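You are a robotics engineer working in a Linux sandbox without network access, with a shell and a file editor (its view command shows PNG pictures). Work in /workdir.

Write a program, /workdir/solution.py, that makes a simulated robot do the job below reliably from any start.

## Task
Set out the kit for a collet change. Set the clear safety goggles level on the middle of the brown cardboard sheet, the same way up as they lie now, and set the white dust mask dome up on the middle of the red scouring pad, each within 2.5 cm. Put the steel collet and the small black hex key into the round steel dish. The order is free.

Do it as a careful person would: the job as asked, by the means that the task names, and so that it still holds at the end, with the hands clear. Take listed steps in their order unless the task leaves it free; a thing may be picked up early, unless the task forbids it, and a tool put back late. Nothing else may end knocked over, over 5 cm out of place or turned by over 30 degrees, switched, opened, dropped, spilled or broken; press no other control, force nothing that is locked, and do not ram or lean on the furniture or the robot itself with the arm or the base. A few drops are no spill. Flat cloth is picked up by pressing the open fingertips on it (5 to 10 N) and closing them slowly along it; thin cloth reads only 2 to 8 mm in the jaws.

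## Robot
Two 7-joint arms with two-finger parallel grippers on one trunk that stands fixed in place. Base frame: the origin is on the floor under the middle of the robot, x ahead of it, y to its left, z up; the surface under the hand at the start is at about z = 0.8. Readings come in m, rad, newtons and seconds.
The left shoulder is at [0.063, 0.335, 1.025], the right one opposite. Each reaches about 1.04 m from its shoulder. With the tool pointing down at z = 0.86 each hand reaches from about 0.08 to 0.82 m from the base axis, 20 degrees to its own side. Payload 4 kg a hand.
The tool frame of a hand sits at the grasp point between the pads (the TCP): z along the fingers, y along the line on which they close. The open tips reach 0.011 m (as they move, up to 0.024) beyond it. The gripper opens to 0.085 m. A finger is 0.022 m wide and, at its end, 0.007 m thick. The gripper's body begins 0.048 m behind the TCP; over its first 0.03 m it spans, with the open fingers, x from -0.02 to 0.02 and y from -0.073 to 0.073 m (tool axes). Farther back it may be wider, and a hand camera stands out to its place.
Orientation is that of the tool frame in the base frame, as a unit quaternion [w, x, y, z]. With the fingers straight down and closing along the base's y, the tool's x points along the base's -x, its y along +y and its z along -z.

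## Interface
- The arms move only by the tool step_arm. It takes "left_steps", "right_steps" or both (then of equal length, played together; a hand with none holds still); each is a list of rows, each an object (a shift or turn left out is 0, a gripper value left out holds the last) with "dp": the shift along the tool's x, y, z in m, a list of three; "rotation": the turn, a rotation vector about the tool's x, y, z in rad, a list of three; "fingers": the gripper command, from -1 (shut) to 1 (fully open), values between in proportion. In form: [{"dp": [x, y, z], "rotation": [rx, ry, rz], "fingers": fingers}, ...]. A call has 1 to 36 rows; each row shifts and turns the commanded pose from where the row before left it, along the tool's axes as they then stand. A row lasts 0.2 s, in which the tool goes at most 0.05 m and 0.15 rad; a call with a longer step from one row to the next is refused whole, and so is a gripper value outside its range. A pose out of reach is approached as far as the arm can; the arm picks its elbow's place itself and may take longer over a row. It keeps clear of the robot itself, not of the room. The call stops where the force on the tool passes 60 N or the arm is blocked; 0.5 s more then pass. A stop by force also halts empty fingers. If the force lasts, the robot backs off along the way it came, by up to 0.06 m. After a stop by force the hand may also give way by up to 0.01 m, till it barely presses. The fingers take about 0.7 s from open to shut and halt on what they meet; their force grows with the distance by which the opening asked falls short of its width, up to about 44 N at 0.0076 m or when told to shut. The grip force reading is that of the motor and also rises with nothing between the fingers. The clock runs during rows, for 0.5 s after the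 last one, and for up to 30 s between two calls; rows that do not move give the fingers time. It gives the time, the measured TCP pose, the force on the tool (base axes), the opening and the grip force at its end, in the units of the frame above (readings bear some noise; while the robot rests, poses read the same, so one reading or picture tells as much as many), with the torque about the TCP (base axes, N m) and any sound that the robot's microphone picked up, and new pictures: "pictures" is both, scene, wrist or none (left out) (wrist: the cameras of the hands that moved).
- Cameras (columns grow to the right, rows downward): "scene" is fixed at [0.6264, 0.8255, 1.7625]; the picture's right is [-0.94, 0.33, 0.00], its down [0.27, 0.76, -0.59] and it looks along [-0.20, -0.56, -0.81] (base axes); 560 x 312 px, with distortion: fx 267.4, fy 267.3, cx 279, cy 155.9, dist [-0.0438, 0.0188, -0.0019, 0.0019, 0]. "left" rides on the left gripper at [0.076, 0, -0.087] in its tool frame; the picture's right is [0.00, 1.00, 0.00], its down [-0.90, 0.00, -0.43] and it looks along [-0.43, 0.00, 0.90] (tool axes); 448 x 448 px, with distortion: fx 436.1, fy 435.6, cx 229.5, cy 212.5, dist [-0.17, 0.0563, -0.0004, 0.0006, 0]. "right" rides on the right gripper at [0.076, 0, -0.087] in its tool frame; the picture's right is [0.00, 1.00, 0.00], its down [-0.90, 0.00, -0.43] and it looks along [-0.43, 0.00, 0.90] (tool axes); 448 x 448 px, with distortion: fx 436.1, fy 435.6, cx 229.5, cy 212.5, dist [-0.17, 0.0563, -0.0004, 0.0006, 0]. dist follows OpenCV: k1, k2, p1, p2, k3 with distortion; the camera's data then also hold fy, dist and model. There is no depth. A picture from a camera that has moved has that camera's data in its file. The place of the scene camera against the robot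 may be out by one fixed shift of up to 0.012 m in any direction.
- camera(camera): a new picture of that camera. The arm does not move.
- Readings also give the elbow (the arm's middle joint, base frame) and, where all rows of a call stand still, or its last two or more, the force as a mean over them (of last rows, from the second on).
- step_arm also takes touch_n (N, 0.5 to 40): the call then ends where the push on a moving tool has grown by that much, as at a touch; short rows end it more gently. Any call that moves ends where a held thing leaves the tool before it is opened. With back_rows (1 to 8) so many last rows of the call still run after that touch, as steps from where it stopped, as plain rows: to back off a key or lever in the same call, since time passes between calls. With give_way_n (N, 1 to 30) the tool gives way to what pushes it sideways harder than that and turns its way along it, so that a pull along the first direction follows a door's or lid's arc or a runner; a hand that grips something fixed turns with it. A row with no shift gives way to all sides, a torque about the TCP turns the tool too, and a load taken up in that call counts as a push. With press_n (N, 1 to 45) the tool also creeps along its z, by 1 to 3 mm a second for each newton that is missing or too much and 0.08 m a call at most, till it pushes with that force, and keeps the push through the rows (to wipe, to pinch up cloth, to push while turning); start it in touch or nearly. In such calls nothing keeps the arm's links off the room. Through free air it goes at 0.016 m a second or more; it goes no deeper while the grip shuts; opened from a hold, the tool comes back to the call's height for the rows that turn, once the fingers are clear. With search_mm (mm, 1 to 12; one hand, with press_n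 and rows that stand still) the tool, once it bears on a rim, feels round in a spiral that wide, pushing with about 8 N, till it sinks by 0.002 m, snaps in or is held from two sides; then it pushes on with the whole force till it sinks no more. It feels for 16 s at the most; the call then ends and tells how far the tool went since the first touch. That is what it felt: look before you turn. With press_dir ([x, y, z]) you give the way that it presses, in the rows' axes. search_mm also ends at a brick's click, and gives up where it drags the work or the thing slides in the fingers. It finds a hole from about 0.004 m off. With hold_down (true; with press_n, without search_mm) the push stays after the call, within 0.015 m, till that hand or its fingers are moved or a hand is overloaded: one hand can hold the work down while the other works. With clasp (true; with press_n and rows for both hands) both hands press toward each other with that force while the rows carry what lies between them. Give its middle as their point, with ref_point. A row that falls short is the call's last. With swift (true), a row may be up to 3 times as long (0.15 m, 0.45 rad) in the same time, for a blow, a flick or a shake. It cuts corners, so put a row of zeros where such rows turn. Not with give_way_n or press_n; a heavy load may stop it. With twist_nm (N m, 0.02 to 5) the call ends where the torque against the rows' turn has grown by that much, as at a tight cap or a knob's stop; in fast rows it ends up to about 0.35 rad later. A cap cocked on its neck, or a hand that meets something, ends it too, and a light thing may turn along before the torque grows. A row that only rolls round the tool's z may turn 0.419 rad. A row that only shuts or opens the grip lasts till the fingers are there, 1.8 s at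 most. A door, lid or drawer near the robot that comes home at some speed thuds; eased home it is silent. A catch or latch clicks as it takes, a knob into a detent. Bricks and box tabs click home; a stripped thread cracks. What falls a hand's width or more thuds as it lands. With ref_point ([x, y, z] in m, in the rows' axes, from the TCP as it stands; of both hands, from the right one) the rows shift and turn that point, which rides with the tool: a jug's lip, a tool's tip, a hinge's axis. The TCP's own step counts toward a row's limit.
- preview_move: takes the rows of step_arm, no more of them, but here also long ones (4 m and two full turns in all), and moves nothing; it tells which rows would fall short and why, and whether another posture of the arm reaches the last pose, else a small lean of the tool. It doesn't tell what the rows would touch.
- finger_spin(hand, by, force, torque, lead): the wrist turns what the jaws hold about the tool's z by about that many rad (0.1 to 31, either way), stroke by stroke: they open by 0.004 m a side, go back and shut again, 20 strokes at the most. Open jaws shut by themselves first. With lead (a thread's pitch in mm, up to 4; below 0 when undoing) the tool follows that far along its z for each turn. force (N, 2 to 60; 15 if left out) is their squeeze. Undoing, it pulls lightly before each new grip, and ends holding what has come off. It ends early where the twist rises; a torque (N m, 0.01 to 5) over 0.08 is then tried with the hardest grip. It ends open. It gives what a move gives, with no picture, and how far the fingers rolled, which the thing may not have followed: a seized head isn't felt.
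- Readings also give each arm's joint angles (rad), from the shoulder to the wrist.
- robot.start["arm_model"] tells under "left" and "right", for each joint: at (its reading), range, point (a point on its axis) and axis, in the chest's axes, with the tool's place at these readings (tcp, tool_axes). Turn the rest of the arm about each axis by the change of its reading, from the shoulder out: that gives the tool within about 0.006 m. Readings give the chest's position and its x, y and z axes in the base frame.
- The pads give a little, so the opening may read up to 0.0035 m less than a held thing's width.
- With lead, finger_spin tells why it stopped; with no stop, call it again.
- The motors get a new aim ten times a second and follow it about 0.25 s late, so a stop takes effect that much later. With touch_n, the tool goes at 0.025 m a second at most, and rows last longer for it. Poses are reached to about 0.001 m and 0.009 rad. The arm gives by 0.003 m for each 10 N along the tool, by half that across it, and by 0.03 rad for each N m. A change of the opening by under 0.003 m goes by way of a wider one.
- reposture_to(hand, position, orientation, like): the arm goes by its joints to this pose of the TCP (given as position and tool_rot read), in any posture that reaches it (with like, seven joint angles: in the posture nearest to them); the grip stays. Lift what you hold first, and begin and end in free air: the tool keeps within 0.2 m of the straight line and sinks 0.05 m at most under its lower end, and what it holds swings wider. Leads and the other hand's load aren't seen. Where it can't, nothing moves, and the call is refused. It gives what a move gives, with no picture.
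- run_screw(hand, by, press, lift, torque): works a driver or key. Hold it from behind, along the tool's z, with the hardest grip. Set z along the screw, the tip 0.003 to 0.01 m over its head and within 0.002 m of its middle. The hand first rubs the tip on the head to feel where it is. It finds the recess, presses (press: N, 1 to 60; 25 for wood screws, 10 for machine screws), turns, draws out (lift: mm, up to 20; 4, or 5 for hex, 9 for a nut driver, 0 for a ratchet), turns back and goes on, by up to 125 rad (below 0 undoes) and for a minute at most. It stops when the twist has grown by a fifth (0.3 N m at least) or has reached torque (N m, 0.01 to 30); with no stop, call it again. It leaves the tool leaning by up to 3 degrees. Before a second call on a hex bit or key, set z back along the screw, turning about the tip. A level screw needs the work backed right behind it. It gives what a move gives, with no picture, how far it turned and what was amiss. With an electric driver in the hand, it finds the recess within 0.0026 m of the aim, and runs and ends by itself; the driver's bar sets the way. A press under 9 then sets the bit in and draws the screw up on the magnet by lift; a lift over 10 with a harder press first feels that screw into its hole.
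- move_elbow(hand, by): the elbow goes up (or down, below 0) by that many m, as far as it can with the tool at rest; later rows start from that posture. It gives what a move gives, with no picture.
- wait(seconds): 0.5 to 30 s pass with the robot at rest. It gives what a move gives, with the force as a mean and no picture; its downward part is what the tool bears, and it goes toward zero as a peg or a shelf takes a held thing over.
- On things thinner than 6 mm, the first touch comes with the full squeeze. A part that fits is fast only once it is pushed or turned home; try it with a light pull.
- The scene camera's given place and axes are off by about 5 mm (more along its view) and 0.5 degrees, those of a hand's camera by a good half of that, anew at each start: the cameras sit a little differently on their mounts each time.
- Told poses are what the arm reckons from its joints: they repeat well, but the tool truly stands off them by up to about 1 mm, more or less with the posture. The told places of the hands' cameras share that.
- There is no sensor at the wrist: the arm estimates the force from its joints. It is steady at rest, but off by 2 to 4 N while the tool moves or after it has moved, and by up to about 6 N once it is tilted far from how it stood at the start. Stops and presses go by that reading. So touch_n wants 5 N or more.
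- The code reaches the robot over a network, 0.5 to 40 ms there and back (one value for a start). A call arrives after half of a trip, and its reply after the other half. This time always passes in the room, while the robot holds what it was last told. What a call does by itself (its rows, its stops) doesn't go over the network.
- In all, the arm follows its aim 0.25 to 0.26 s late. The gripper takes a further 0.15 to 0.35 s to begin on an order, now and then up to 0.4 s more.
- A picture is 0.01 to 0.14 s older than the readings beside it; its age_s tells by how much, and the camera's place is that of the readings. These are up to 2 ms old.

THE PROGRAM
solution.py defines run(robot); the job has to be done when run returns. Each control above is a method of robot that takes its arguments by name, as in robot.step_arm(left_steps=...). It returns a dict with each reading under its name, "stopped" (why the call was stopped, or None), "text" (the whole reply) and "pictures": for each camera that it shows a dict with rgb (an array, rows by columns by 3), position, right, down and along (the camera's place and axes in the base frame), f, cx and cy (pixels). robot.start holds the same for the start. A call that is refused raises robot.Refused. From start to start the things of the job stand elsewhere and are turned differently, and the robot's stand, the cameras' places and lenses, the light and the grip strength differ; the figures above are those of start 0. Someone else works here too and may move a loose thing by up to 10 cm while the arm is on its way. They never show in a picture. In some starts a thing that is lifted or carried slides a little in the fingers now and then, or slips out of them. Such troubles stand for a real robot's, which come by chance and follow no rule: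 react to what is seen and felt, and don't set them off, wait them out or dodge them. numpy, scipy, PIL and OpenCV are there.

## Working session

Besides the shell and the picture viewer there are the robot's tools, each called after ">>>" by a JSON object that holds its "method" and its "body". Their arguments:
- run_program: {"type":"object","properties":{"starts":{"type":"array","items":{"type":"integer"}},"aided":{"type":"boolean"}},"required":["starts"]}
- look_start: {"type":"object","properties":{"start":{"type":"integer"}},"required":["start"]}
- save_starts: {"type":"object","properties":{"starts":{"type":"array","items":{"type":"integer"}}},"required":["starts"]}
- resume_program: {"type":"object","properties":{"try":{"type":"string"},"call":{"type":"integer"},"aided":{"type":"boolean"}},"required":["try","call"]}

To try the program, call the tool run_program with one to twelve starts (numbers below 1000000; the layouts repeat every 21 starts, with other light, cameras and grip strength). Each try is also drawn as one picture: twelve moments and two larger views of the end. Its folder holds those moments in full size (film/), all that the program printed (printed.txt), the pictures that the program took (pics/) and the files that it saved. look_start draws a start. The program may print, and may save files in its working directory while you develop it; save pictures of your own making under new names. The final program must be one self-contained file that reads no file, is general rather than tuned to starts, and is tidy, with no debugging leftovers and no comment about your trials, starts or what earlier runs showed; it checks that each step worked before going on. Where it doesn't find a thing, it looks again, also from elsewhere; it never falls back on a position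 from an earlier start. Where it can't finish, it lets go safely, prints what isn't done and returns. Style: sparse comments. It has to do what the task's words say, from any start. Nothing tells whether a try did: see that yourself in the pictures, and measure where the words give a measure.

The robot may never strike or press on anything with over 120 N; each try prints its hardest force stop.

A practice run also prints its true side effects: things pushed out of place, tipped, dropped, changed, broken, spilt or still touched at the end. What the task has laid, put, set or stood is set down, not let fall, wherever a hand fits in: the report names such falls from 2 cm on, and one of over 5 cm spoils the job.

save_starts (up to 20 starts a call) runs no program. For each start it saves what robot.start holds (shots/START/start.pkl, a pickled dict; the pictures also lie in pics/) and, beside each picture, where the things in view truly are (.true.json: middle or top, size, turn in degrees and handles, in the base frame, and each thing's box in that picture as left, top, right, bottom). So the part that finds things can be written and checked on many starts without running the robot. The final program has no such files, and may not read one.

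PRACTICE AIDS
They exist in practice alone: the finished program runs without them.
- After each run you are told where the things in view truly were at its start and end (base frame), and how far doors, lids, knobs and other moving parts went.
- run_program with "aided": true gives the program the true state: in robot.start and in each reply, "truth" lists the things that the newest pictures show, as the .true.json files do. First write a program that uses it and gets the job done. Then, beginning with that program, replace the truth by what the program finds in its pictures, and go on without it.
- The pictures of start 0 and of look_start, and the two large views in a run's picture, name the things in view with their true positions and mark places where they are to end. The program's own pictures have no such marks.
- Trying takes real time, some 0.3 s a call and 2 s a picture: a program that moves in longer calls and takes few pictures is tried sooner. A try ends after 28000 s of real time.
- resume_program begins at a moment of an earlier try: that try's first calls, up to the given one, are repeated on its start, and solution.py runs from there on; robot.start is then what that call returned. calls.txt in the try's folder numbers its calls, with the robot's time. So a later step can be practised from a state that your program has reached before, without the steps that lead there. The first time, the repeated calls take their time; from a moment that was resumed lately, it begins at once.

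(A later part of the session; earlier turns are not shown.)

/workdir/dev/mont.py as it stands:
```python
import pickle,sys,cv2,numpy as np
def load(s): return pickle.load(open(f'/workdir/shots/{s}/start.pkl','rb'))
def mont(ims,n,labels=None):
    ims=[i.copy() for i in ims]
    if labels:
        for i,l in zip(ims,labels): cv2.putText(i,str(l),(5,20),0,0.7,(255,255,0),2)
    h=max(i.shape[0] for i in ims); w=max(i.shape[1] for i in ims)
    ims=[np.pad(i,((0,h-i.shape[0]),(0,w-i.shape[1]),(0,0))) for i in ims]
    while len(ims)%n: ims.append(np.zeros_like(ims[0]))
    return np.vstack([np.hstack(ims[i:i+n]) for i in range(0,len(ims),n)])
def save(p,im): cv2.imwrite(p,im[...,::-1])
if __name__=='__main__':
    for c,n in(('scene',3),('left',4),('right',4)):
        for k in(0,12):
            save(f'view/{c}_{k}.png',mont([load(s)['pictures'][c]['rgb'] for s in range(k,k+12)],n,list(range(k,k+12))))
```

View /workdir/view/scene_0.png

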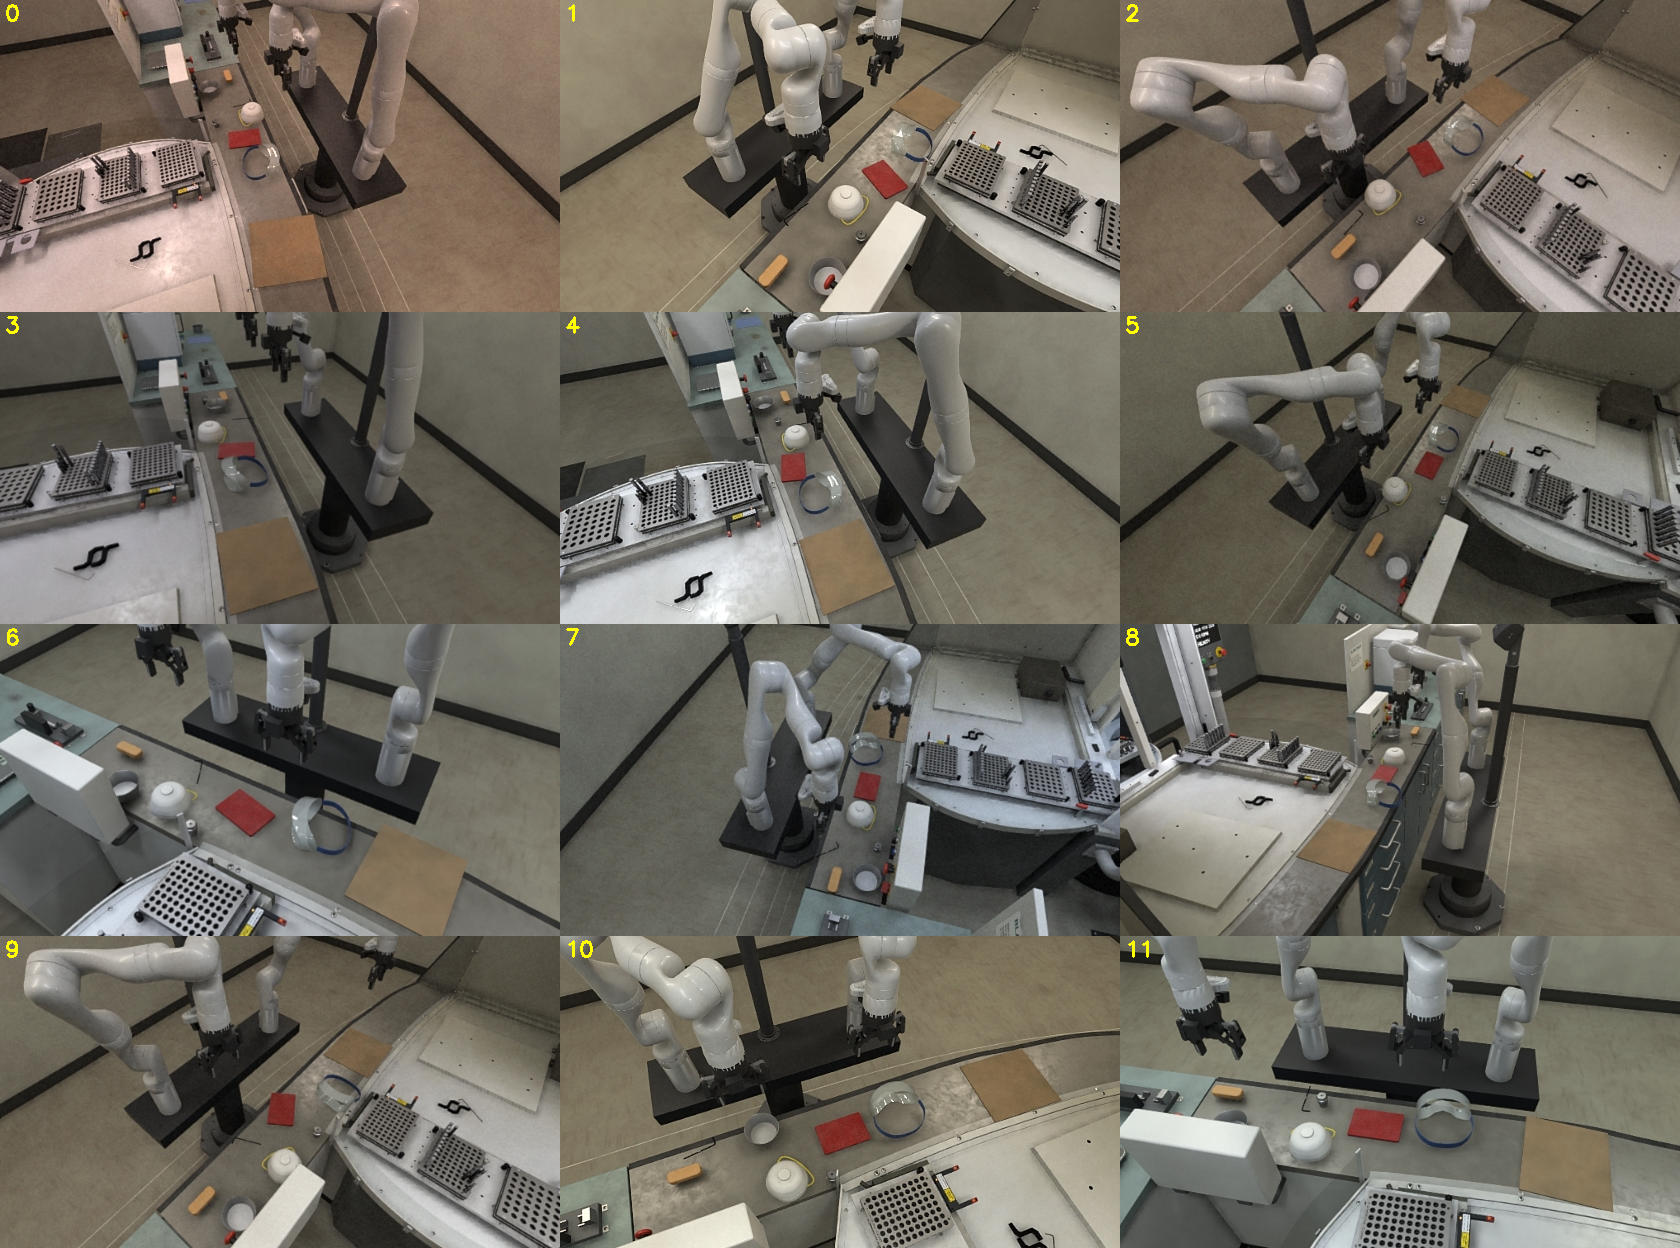

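View /workdir/view/left_0.png

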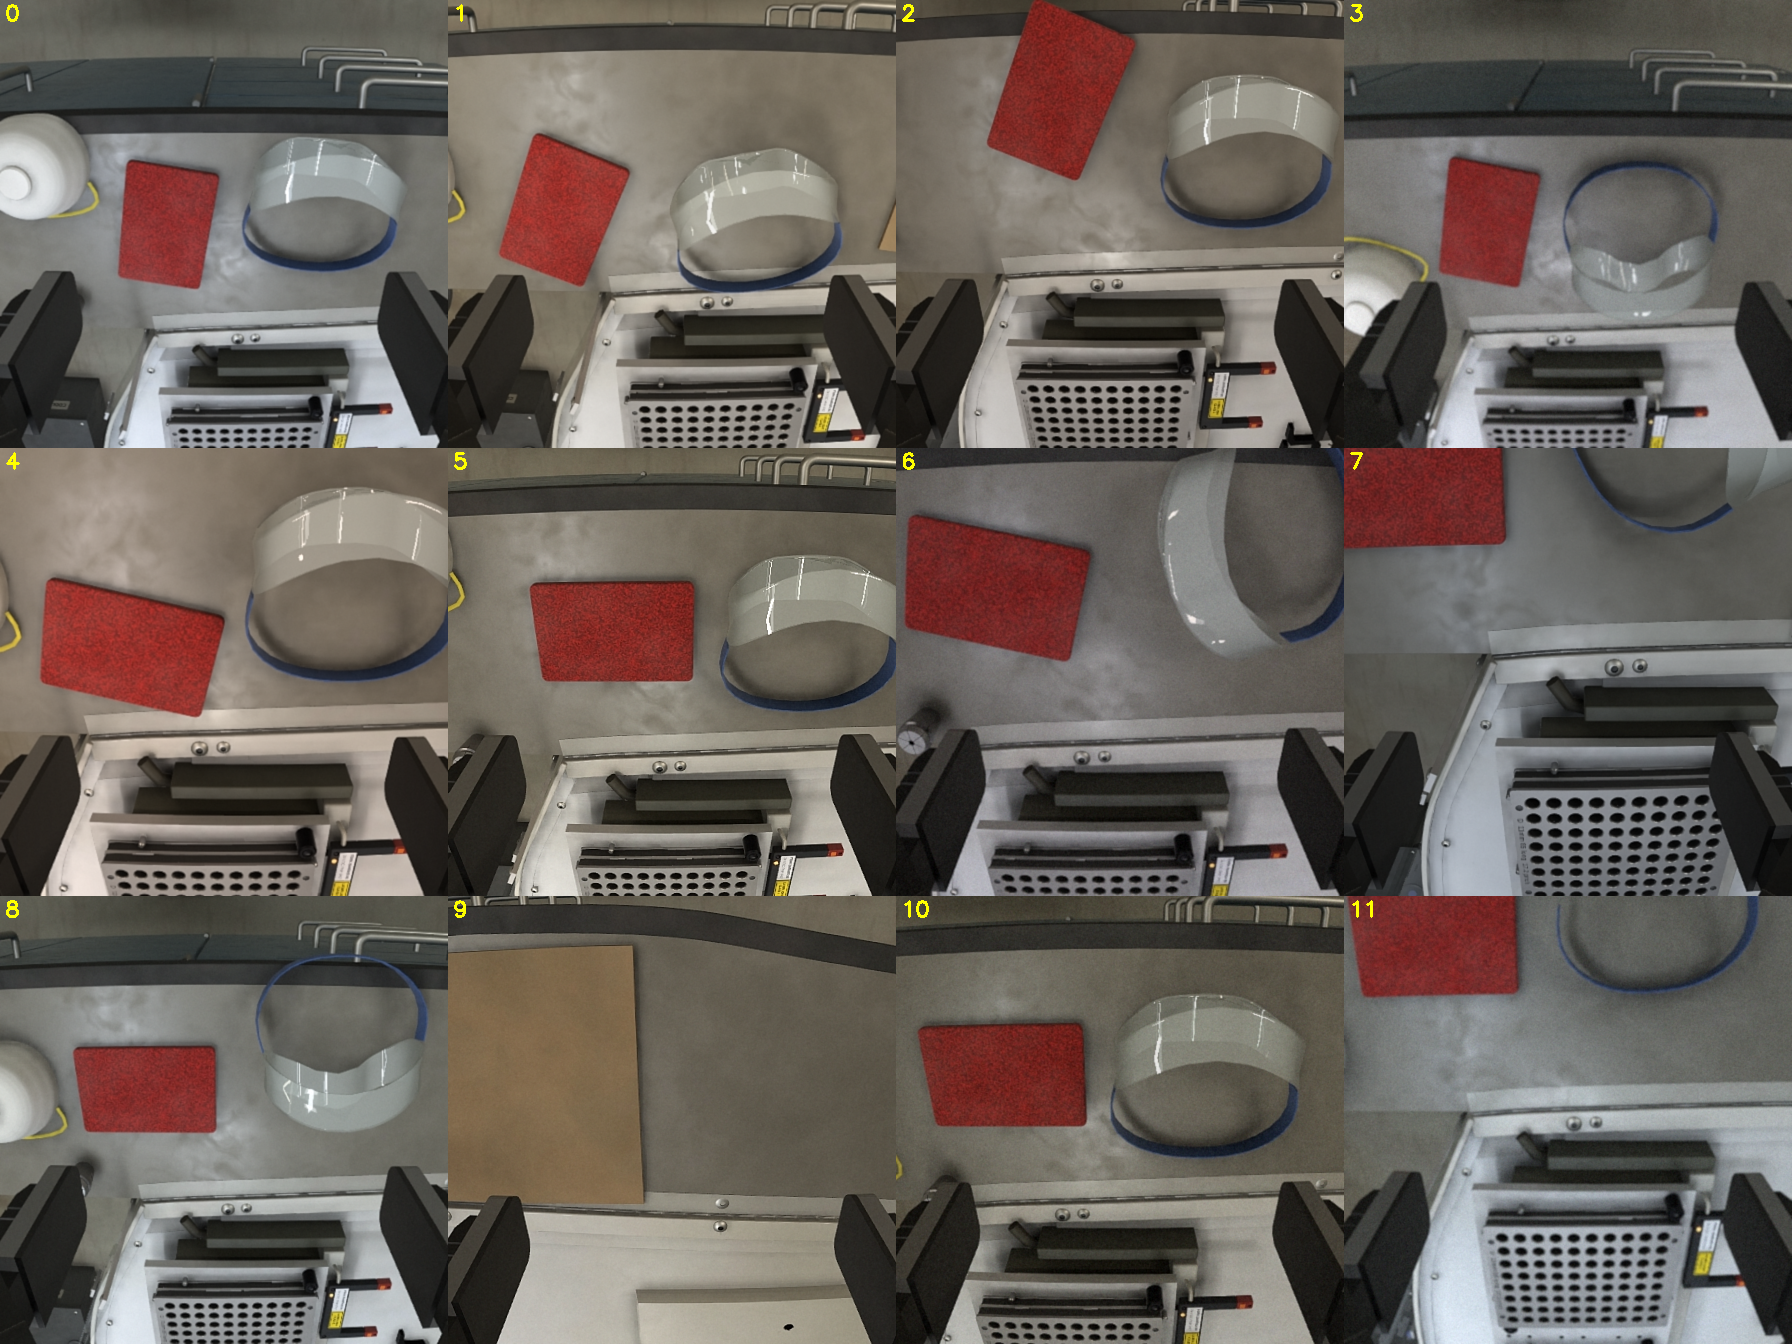

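View /workdir/view/right_0.png

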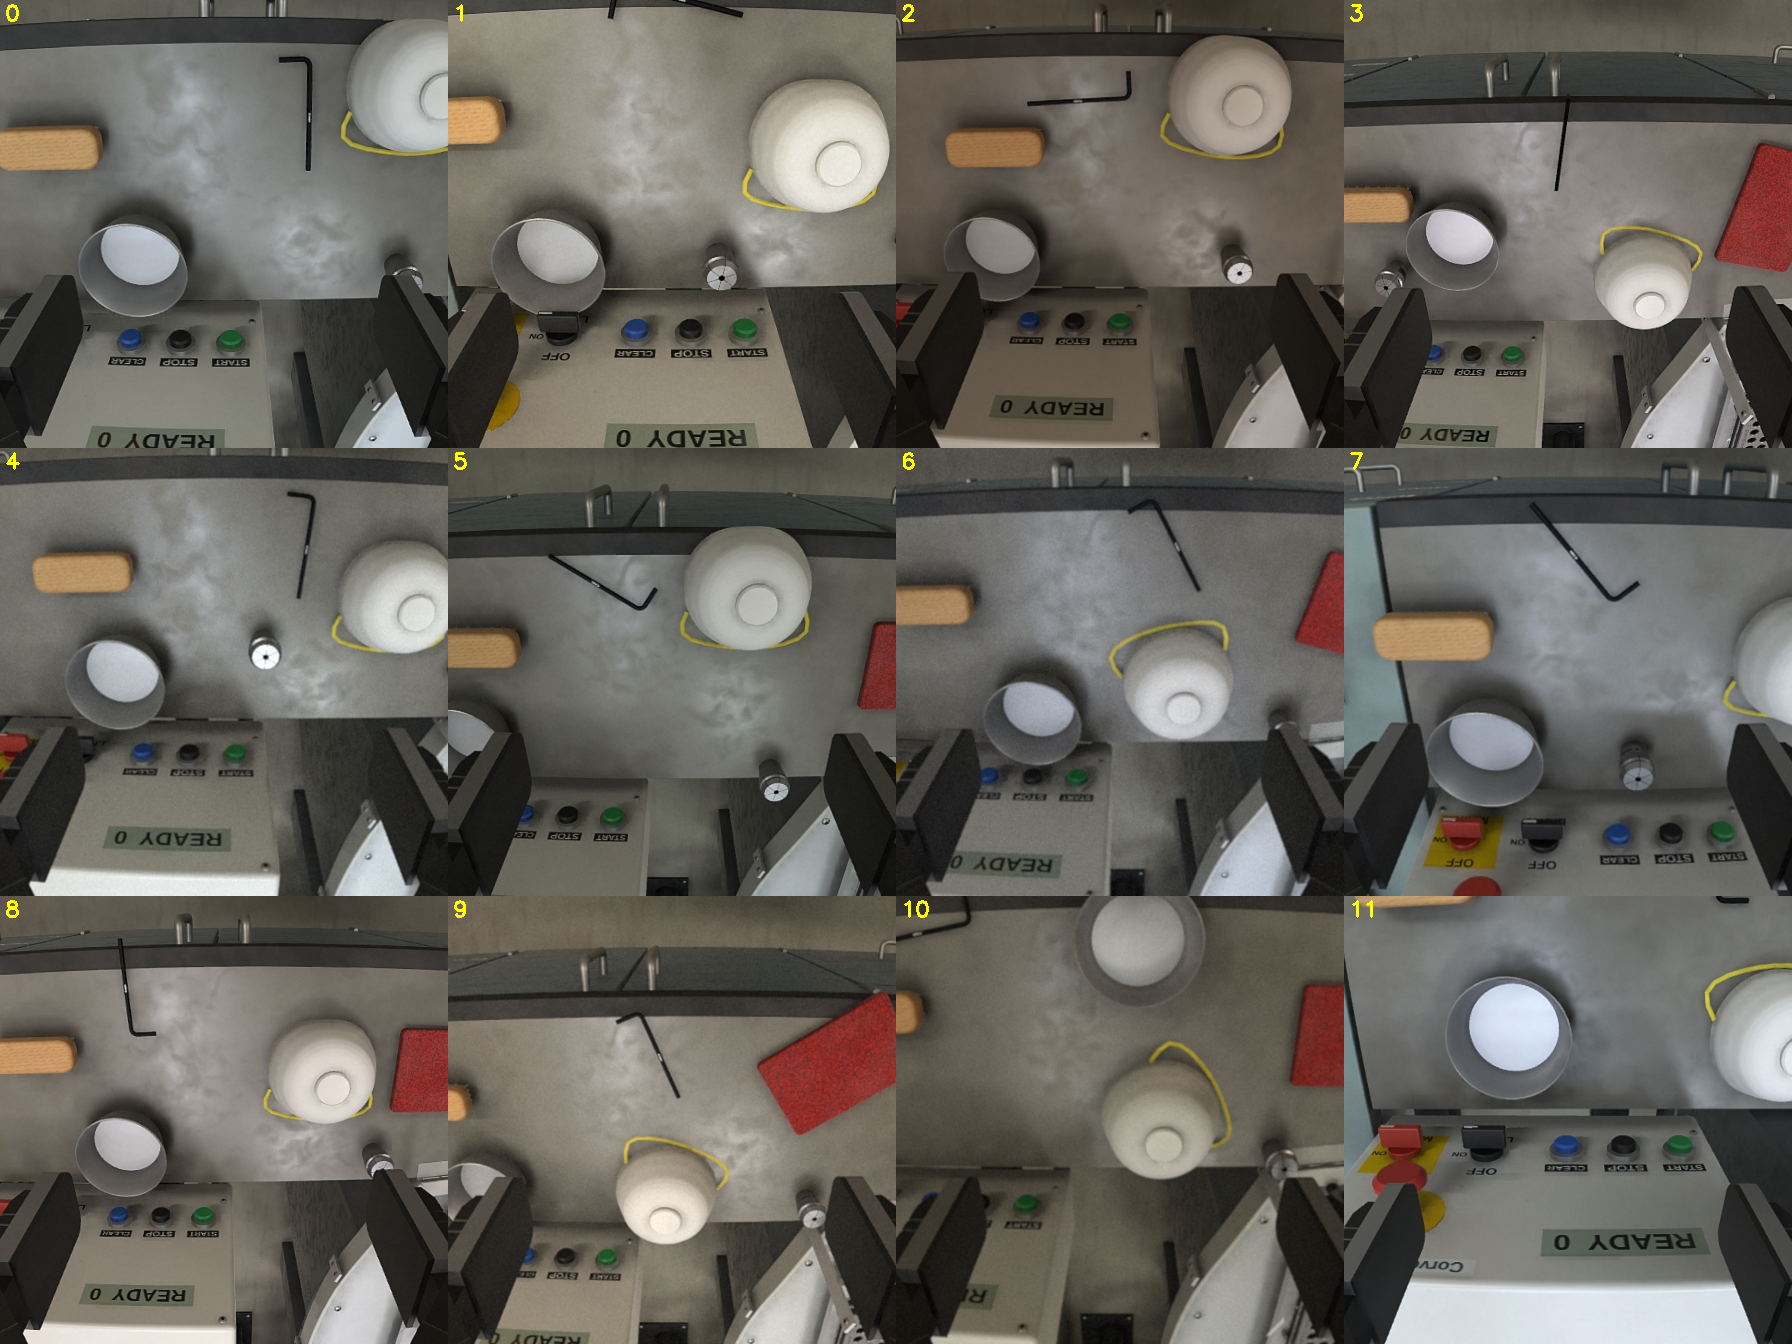

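View /workdir/view/right_12.png

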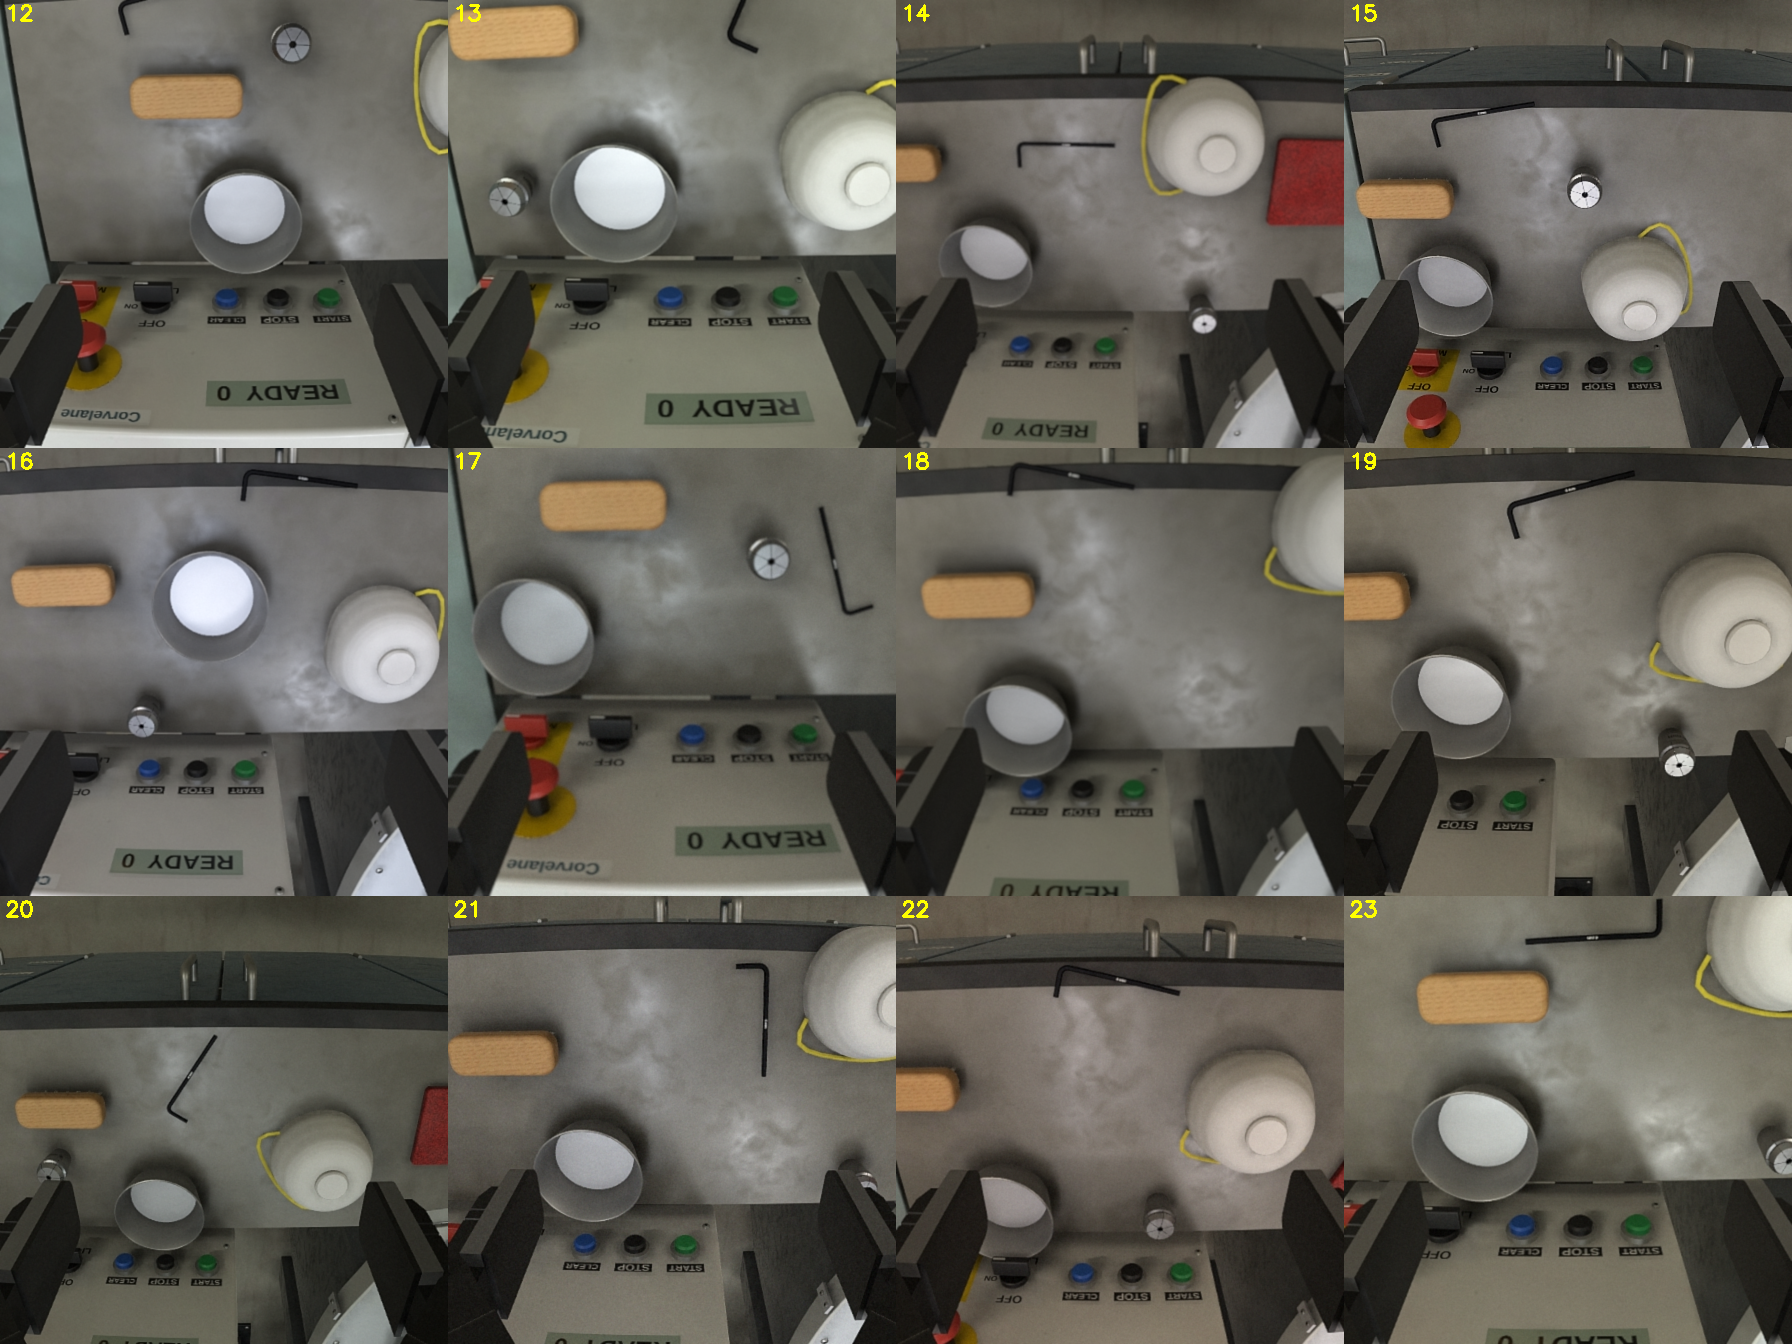

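View /workdir/view/scene_12.png

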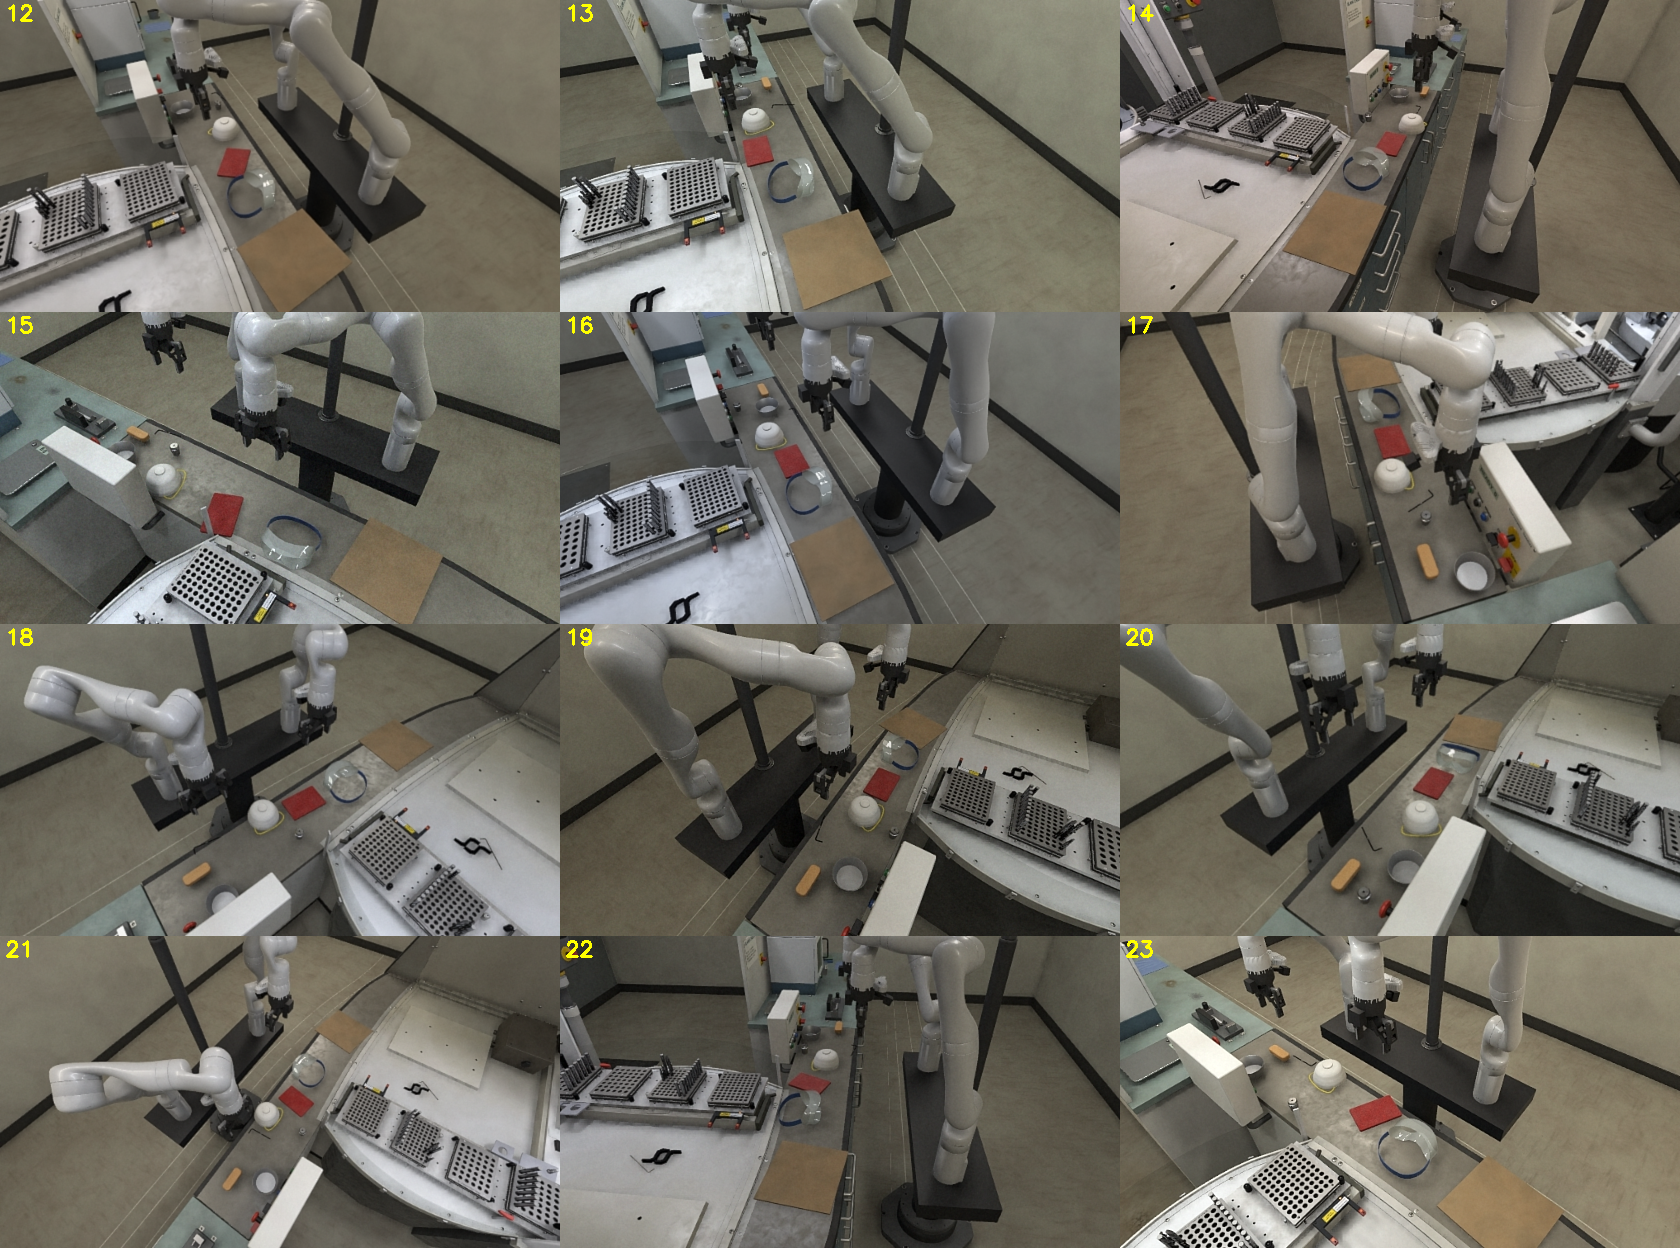

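```bash
cd /workdir; cat > dev/base.py <<'E'
import numpy as np, pickle
from scipy.spatial.transform import Rotation as Rot
DOWN=np.diag([-1.,1,-1])
CAM_AT=np.array([0.076,0,-0.087]); CAM_AL=np.array([-0.432,0,0.902])
def Rz(a): return Rot.from_rotvec([0,0,a]).as_matrix()
def Ry(a): return Rot.from_rotvec([0,a,0]).as_matrix()
def Rx(a): return Rot.from_rotvec([a,0,0]).as_matrix()
def tool(yaw=0,lean=0): return Rz(np.radians(yaw))@Ry(-np.radians(lean))@DOWN
class B:
    def __init__(s,robot): s.r=robot; s.last=robot.start; s.shots=[]; s.T={}; s.note(robot.start)
    def note(s,o):
        t=o.get('truth')
        if t:
            if isinstance(t,dict): t=t.get('things',t)
            for x in t: s.T[x['name']]=x
    def pose(s,h):
        q=s.last[h+'_tool_rot']; return np.array(s.last[h+'_position']),Rot.from_quat([*q[1:],q[0]]).as_matrix()
    def rows(s,h,way,step=0.04,turn=0.14):
        p,R=s.pose(h); rows=[]
        for q,S in way:
            q=np.array(q,float); rv=Rot.from_matrix(R.T@S).as_rotvec()
            n=max(1,int(np.ceil(max(np.linalg.norm(q-p)/step,np.linalg.norm(rv)/turn))))
            d=(q-p)/n; dR=Rot.from_rotvec(rv/n).as_matrix()
            for i in range(n):
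                rows.append({'dp':(R.T@d).tolist(),'rotation':(rv/n).tolist()}); R=R@dR
            p=q
        return rows
    def go(s,h,*way,step=0.04,turn=0.14,**k):
        rows=s.rows(h,way,step,turn)
        for i in range(0,len(rows),36):
            s.last=s.r.step_arm(**{h+'_steps':rows[i:i+36]},**k); s.note(s.last)
            if s.last['stopped']: print('STOP',s.last['stopped']); break
        p,R=s.pose(h)
        print('go',h,np.round(way[-1][0],4),'err',np.round(p-way[-1][0],4),np.round(Rot.from_matrix(R.T@way[-1][1]).as_rotvec(),3),'F',s.last[h+'_ft_force'],'w',s.last[h+'_grip_width'],'t',s.last['clock'],'q',s.last[h+'_joint angles'])
        return s.last
    def grip(s,h,w):
        s.last=s.r.step_arm(**{h+'_steps':[{'fingers':float(np.clip(w/0.0425-1,-1,1))}]})
        print('grip',w,'->',s.last[h+'_grip_width'],s.last[h+'_grasp_force'],s.last[h+'_ft_force'],s.last['stopped'],s.last['clock'])
    def look(s,h,tag=''):
        o=s.r.camera(camera=h); s.note(o); s.shots.append((tag,o['pictures'][h],o.get('truth'),{k:v for k,v in s.last.items() if k not in('pictures','truth','text')})); return o
    def view(s,h,at,dist,yaw,lean,tag=''):
        R=tool(yaw,lean); p=np.array(at)-R@CAM_AL*dist-R@CAM_AT
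        s.go(h,(p,R)); return s.look(h,tag)
    def dump(s): pickle.dump(s.shots,open('shots.pkl','wb'))
E
cat dev/base.py > solution.py; cat >> solution.py <<'E'
def run(robot):
    b=B(robot)
    print(str(robot.start['truth'])[:300])
    g=np.array(b.T['safety goggles']['centre'])
    o=b.view('left',g,0.27,0,-25,'g'); print(o.keys(), o['text']); print(b.last['text'])
    b.view('left',g,0.27,0,0,'g')
    b.view('left',g,0.30,0,45,'g')
    b.view('left',g,0.30,0,0,'g')
    b.view('left',g,0.30,-90,0,'g')
    b.view('left',g,0.30,-90,42,'g')
    b.view('left',g,0.30,-90,0,'g')
    b.go('left',([0.45,0.45,1.1],tool()))
    m=np.array(b.T['dust mask']['centre'])
    b.view('right',m,0.22,0,-25,'m')
    b.view('right',m,0.20,0,0,'m')
    b.view('right',m,0.27,0,50,'m')
    b.go('right',([0.45,-0.15,1.0],tool()))
    c=np.array(b.T['steel collet']['centre'])
    b.view('right',c,0.2,0,10,'c')
    b.view('right',c,0.28,0,35,'c')
    d=np.array(b.T['weighing dish']['centre'])
    b.view('right',d,0.22,0,10,'d')
    b.view('right',d,0.30,0,48,'d')
    b.look('scene')
    b.go('right',([0.45,-0.25,1.0],tool()))
    k=np.array(b.T['four millimetre hex key']['centre'])
    b.view('right',k,0.22,0,0,'k')
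    b.dump()
E
```

```text
(no output)
```

>>> {"method": "run_program", "body": {"starts": [0], "aided": true}}

```text
start 0: the program ran to its end; ended at 39 s after 34 calls; force stops 0; side effects: none; picture: runs/003_start0/film.png
truly, at the start (base frame, m): safety goggles middle [0.491, 0.182, 0.837], turned -95.0 degrees; cardboard sheet middle [0.516, 0.558, 0.802], turned 169.0 degrees; dust mask middle [0.447, -0.125, 0.832], turned -88.0 degrees; scouring pad middle [0.522, 0.013, 0.805], turned -10.0 degrees; steel collet middle [0.629, -0.112, 0.821], turned 44.0 degrees; weighing dish middle [0.613, -0.377, 0.82], turned -150.0 degrees; four millimetre hex key middle [0.475, -0.228, 0.802], turned 3.0 degrees; nail brush middle [0.495, -0.444, 0.817], turned -90.0 degrees; green start button middle [0.686, -0.285, 0.85], slid to -0.0 (shut 0.0, open 0.004); black stop button middle [0.686, -0.335, 0.85], slid to -0.0 (shut 0.0, open 0.004); console emergency stop middle [0.669, -0.5, 0.935], slid to 0.0 (shut 0.0, open 0.008); blue count clear button middle [0.686, -0.385, 0.85], slid to -0.0 (shut 0.0, open 0.004); cell light switch middle [0.681, -0.456, 0.852], turned to 90.0 degrees (shut 0.0, open 90.0); main switch middle [0.681, -0.531, 0.852], turned to 90.0 degrees (shut 0.0, open 90.0)
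truly, at the end (base frame, m): safety goggles middle [0.491, 0.182, 0.837], turned -95.0 degrees; cardboard sheet middle [0.516, 0.558, 0.802], turned 169.0 degrees; dust mask middle [0.447, -0.125, 0.832], turned -88.0 degrees; scouring pad middle [0.522, 0.013, 0.805], turned -10.0 degrees; steel collet middle [0.629, -0.112, 0.821], turned 44.0 degrees; weighing dish middle [0.613, -0.377, 0.82], turned -150.0 degrees; four millimetre hex key middle [0.475, -0.228, 0.802], turned 3.0 degrees; nail brush middle [0.495, -0.444, 0.817], turned -90.0 degrees; cell light switch middle [0.681, -0.456, 0.852], turned to 90.0 degrees (shut 0.0, open 90.0); console emergency stop middle [0.669, -0.5, 0.935], slid to 0.0 (shut 0.0, open 0.008); main switch middle [0.681, -0.531, 0.852], turned to 90.0 degrees (shut 0.0, open 90.0)
truly, parts that move: green start button slides from 0 (shut) to 4 (open) mm: -0 at the start, -0 to -0 on the way, -0 at the end; black stop button slides from 0 (shut) to 4 (open) mm: -0 at the start, -0 to -0 on the way, -0 at the end; console emergency stop slides from 0 (shut) to 8 (open) mm: 0 at the start, 0 to 0 on the way, 0 at the end; blue count clear button slides from 0 (shut) to 4 (open) mm: -0 at the start, -0 to -0 on the way, -0 at the end; cell light switch turns from 0 (shut) to 90 (open) degrees: 90 at the start, 90 to 90 on the way, 90 at the end; main switch turns from 0 (shut) to 90 (open) degrees: 90 at the start, 90 to 90 on the way, 90 at the end; jaws drawer slides from 0 (shut) to 420 (open) mm: 0 at the start, 0 to 0 on the way, 0 at the end
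1.4, 1.2, -0.2] w 0.0853 t 8.7 q [0.283, 0.267, -0.11, 1.632, 0.028, 1.248, 2.749]
go left [0.491  0.2356 1.0206] err [-0.0115 -0.011  -0.0006] [0.003 0.003 0.319] F [-2.6, 0.0, -0.3] w 0.0853 t 11.9 q [-0.393, 1.211, -2.077, 1.536, 1.183, 2.051, 3.06]
go left [0.491  0.3447 0.9376] err [-0.013  -0.1153  0.0789] [ 0.119 -0.693  0.294] F [-2.6, 0.0, -1.7] w 0.0853 t 12.6 q [-0.415, 1.243, -2.117, 1.567, 1.197, 2.053, 3.058]
go left [0.491  0.2356 1.0206] err [-0.0131 -0.0074 -0.0056] [0.004 0.033 0.311] F [-2.3, 0.2, -1.6] w 0.0853 t 13.4 q [-0.414, 1.243, -2.114, 1.569, 1.197, 2.049, 3.056]
go left [0.45 0.45 1.1 ] err [0.0004 0.0008 0.0005] [-0.004  0.004 -0.006] F [-1.3, 2.1, -0.8] w 0.0853 t 15.9 q [-1.075, 0.845, -1.834, 1.396, 0.859, 1.876, 2.609]
go right [ 0.4768 -0.125   0.941 ] err [ 0.0011 -0.0002  0.001 ] [-0.002  0.005 -0.   ] F [-2.0, 0.6, -1.3] w 0.0853 t 18.4 q [-0.075, 0.991, -1.075, 1.138, 0.511, 1.723, 2.278]
go right [ 0.4366 -0.125   0.9254] err [-0.0001  0.0006 -0.0002] [ 0.006 -0.004  0.   ] F [-1.0, 0.5, -0.1] w 0.0853 t 20.5 q [-0.202, 0.696, -1.14, 1.726, 0.675, 1.175, 2.014]
go right [ 0.301  -0.125   0.9015] err [0.0182 0.001  0.003 ] [ 0.003 -0.119  0.001] F [-0.7, 1.0, 3.2] w 0.0853 t 23.1 q [0.641, 0.431, -0.895, 2.534, 1.464, 1.093, 0.4]
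go right [ 0.45 -0.15  1.  ] err [-0.0013 -0.0007  0.0001] [-0.006  0.004 -0.006] F [0.1, 1.0, 0.5] w 0.0853 t 26.2 q [-0.346, 0.745, -1.435, 1.587, 0.747, 1.47, 1.998]
go right [ 0.6025 -0.112   0.9112] err [-0.0002  0.001  -0.0011] [ 0.002 -0.008  0.002] F [-0.6, 1.5, 0.9] w 0.0853 t 27.8 q [-0.129, 0.977, -1.203, 1.356, 1.049, 1.314, 2.059]
go right [ 0.4972 -0.112   0.9308] err [ 0.0004 -0.0005 -0.0005] [0.005 0.001 0.003] F [0.4, 1.7, 2.5] w 0.0853 t 30.0 q [0.0, 0.504, -0.941, 2.091, 1.414, 0.822, 1.264]
go right [ 0.5749 -0.377   0.9264] err [-0.0016 -0.0003  0.0011] [ 0.004  0.006 -0.002] F [-0.6, 0.6, 1.7] w 0.0853 t 32.0 q [-0.794, 0.852, -1.276, 1.623, 0.948, 1.169, 2.485]
go right [ 0.4407 -0.377   0.903 ] err [ 0.0226 -0.0002  0.0055] [-0.004 -0.114 -0.   ] F [0.1, 0.6, 1.6] w 0.0853 t 34.1 q [-1.199, 0.792, -1.51, 2.534, 2.042, 0.843, 1.365]
go right [ 0.45 -0.25  1.  ] err [ 0.0004  0.0012 -0.0005] [-0.002 -0.002 -0.002] F [0.3, -0.1, 0.6] w 0.0853 t 36.7 q [-0.648, 0.74, -1.522, 1.677, 0.745, 1.463, 2.178]
go right [ 0.456  -0.228   0.9134] err [ 0.0001 -0.0007  0.001 ] [0.002 0.    0.006] F [0.0, 0.1, 0.2] w 0.0853 t 38.5 q [-0.541, 0.838, -1.382, 1.806, 0.867, 1.274, 2.063]
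```

```bash
cd /workdir; ls runs/003_start0 runs/003_start0/*/ | head -70 | tr '\n' ' '; head -c 3500 runs/003_start0/printed.txt; head -5 runs/003_start0/calls.txt | cut -c1-300; cat > dev/show.py <<'E'
import sys,pickle; sys.path.insert(0,'/workdir/dev')
from mont import *
S=pickle.load(open(sys.argv[1]+'/shots.pkl','rb'))
idx=[int(a) for a in sys.argv[2:]] or range(len(S))
save('/workdir/view/a.png',mont([S[i][1]['rgb'][:,:448] for i in idx],4,[f'{i}{S[i][0]}' for i in idx]))
E
python3 dev/show.py runs/003_start0
```

```text
runs/003_start0: calls.txt film film.png pics printed.txt shots.pkl solution.py  runs/003_start0/film/: 00_0s.png 01_6s.png 02_6s.png 03_12s.png 04_18s.png 05_18s.png 06_26s.png 07_26s.png 08_32s.png 09_34s.png 10_34s.png 11_39s.png  runs/003_start0/pics/: 000_left.json 000_left.png 000_right.json 000_right.png 000_scene.json 000_scene.png 002_left.json 002_left.png 004_left.json 004_left.png 007_left.json 007_left.png 009_left.json 009_left.png 012_left.json 012_left.png 014_left.json 014_left.png 016_left.json 016_left.png 020_right.json 020_right.png 022_right.json 022_right.png 024_right.json 024_right.png 028_right.json 028_right.png 030_right.json 030_right.png 033_right.json 033_right.png 035_right.json 035_right.png 036_scene.json 036_scene.png 039_right.json 039_right.png [{'name': 'safety goggles', 'centre': [0.491, 0.182, 0.837], 'size': [0.164, 0.159, 0.076], 'yaw': -95.0, 'tilt': 1, 'foot_top_z': [0.799, 0.876]}, {'name': 'cardboard sheet', 'centre': [0.516, 0.558, 0.802], 'size': [0.25, 0.23, 0.005], 'yaw': 169.0, 'tilt': 0, 'foot_top_z': [0.8, 0.805]}, {'name':
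go left [0.5203 0.182  0.996 ] err [0.0001 0.0006 0.0003] [ 0.    -0.001  0.   ] F [-1.5, 3.8, -0.2] w 0.0853 t 1.9 q [0.194, 0.794, -0.122, 0.922, -0.038, 1.85, 2.843]
dict_keys(['stopped', 'text', 'taken', 'truth', 'pictures']) taken
clock: 1.9
left_position: [0.5204, 0.1826, 0.9963]
left_tool_rot: [-0.217, 0.0, 0.976, 0.0]
left_ft_force: [-1.5, 3.8, -0.2]
left_ft_torque: [-0.48, 0.07, 0.27]
left_grip_width: 0.0853
left_grasp_force: 0.0
left_joint angles: [0.194, 0.794, -0.122, 0.922, -0.038, 1.85, 2.843]
left_elbow: [0.3548, 0.2779, 1.3201]
right_position: [0.462, -0.2862, 1.0917]
right_tool_rot: [0.001, 0.0, 1.0, 0.0]
right_ft_force: [0.0, 0.7, 0.5]
right_ft_torque: [-0.05, 0.0, 0.01]
right_grip_width: 0.0853
right_grasp_force: 0.1
right_joint angles: [-0.716, 0.529, -1.377, 1.435, 0.518, 1.592, 2.52]
right_elbow: [0.2091, -0.4739, 1.3911]
left joints allow a turn about the tool's z of: [0.349, -6.283]
chest position: [-0.0, -0.0001, 1.0248]
chest axes: [[1.0, 0.0, 0.0001], [0.0, 1.0, 0.0], [-0.0001, 0.0, 1.0]]
go left [0.4504 0.182  0.9935] err [-0.0006 -0.0001 -0.0002] [-0.004  0.     0.002] F [-1.8, 1.9, 1.0] w 0.0853 t 3.3 q [0.271, 0.312, -0.115, 1.662, 0.035, 1.168, 2.745]
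go left [0.3233 0.182  0.9289] err [0.0214 0.0003 0.0113] [-0.001 -0.132 -0.002] F [-3.8, 0.5, -0.7] w 0.0853 t 6.0 q [0.649, 0.007, -0.333, 2.534, 1.25, 0.564, 1.077]
go left [0.4374 0.182  1.0206] err [0.0009 0.0003 0.0001] [-0.002 -0.004 -0.006] F [-1.4, 1.2, -0.2] w 0.0853 t 8.7 q [0.283, 0.267, -0.11, 1.632, 0.028, 1.248, 2.749]
go left [0.491  0.2356 1.0206] err [-0.0115 -0.011  -0.0006] [0.003 0.003 0.319] F [-2.6, 0.0, -0.3] w 0.0853 t 11.9 q [-0.393, 1.211, -2.077, 1.536, 1.183, 2.051, 3.06]
go left [0.491  0.3447 0.9376] err [-0.013  -0.1153  0.0789] [ 0.119 -0.693  0.294] F [-2.6, 0.0, -1.7] w 0.0853 t 12.6 q [-0.415, 1.243, -2.117, 1.567, 1.197, 2.053, 3.058]
go left [0.491  0.2356 1.0206] err [-0.0131 -0.0074 -0.0056] [0.004 0.033 0.311] F [-2.3, 0.2, -1.6] w 0.0853 t 13.4 q [-0.414, 1.243, -2.114, 1.569, 1.197, 2.049, 3.056]
go left [0.45 0.45 1.1 ] err [0.0004 0.0008 0.0005] [-0.004  0.004 -0.006] F [-1.3, 2.1, -0.8] w 0.0853 t 15.9 q [-1.075, 0.845, -1.834, 1.396, 0.859, 1.876, 2.609]
go right [ 0.4768 -0.125   0.941 ] err [ 0.0011 -0.0002  0.001 ] [-0.002  0.005 -0.   ] F [-2.0, 0.6, -1.3] w 0.0853 t 18.4 q [-0.075, 0.991, -1.075, 1.138, 0.511, 1.723, 2.278]
go right [ 0.4366 -0.125   0.9254] err [-0.0001  0.0006 -0.0002] [ 0.006 -0.004  0.   ] F [-1.0, 0.5, -0.1] w 0.0853 t 20.5 q [-0.202, 0.696, -1.14, 1.726, 0.675, 1.175, 2.014]
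go right [ 0.301  -0.125   0.9015] err [0.0182 0.001  0.003 ] [ 0.003 -0.119  0.001] F [-0.7, 1.0, 3.2] w 0.0853 t 23.1 q [0.641, 0.431, -0.895, 2.534, 1.464, 1.093, 0.4]
go right [ 0.45 -0.15  1.  ] err [-0.0013 -0.0007  0.0001] [-0.006  0.004 -0.006] F [0.1, 1.0, 0.5] w 0.0853 t 26.2 q [-0.346, 0.745, -1.435, 1.587, 0.747, 1.47, 1.998]
go right [ 0.6025 -0.112   0.9112] err [-0.0002  0.001  -0.0011] [ 0.002 -0.008  0.002] F [-0.6, 1.5, 0.9] w 0.0853 t 27.8 q [-0.129, 0.977, -1.203, 1.356, 1.049, 1.314, 2.059]
go right [ 0.4972 -0.112   0.9308] err [ 0.0004 -0.0005 -0.0005] [0.005 0.001 0.003] F [0.4, 1.7, 2.5] w 0.081 1.9 s step_arm
2 2.0 s camera
3 3.3 s step_arm
4 3.3 s camera
5 6.0 s step_arm
```

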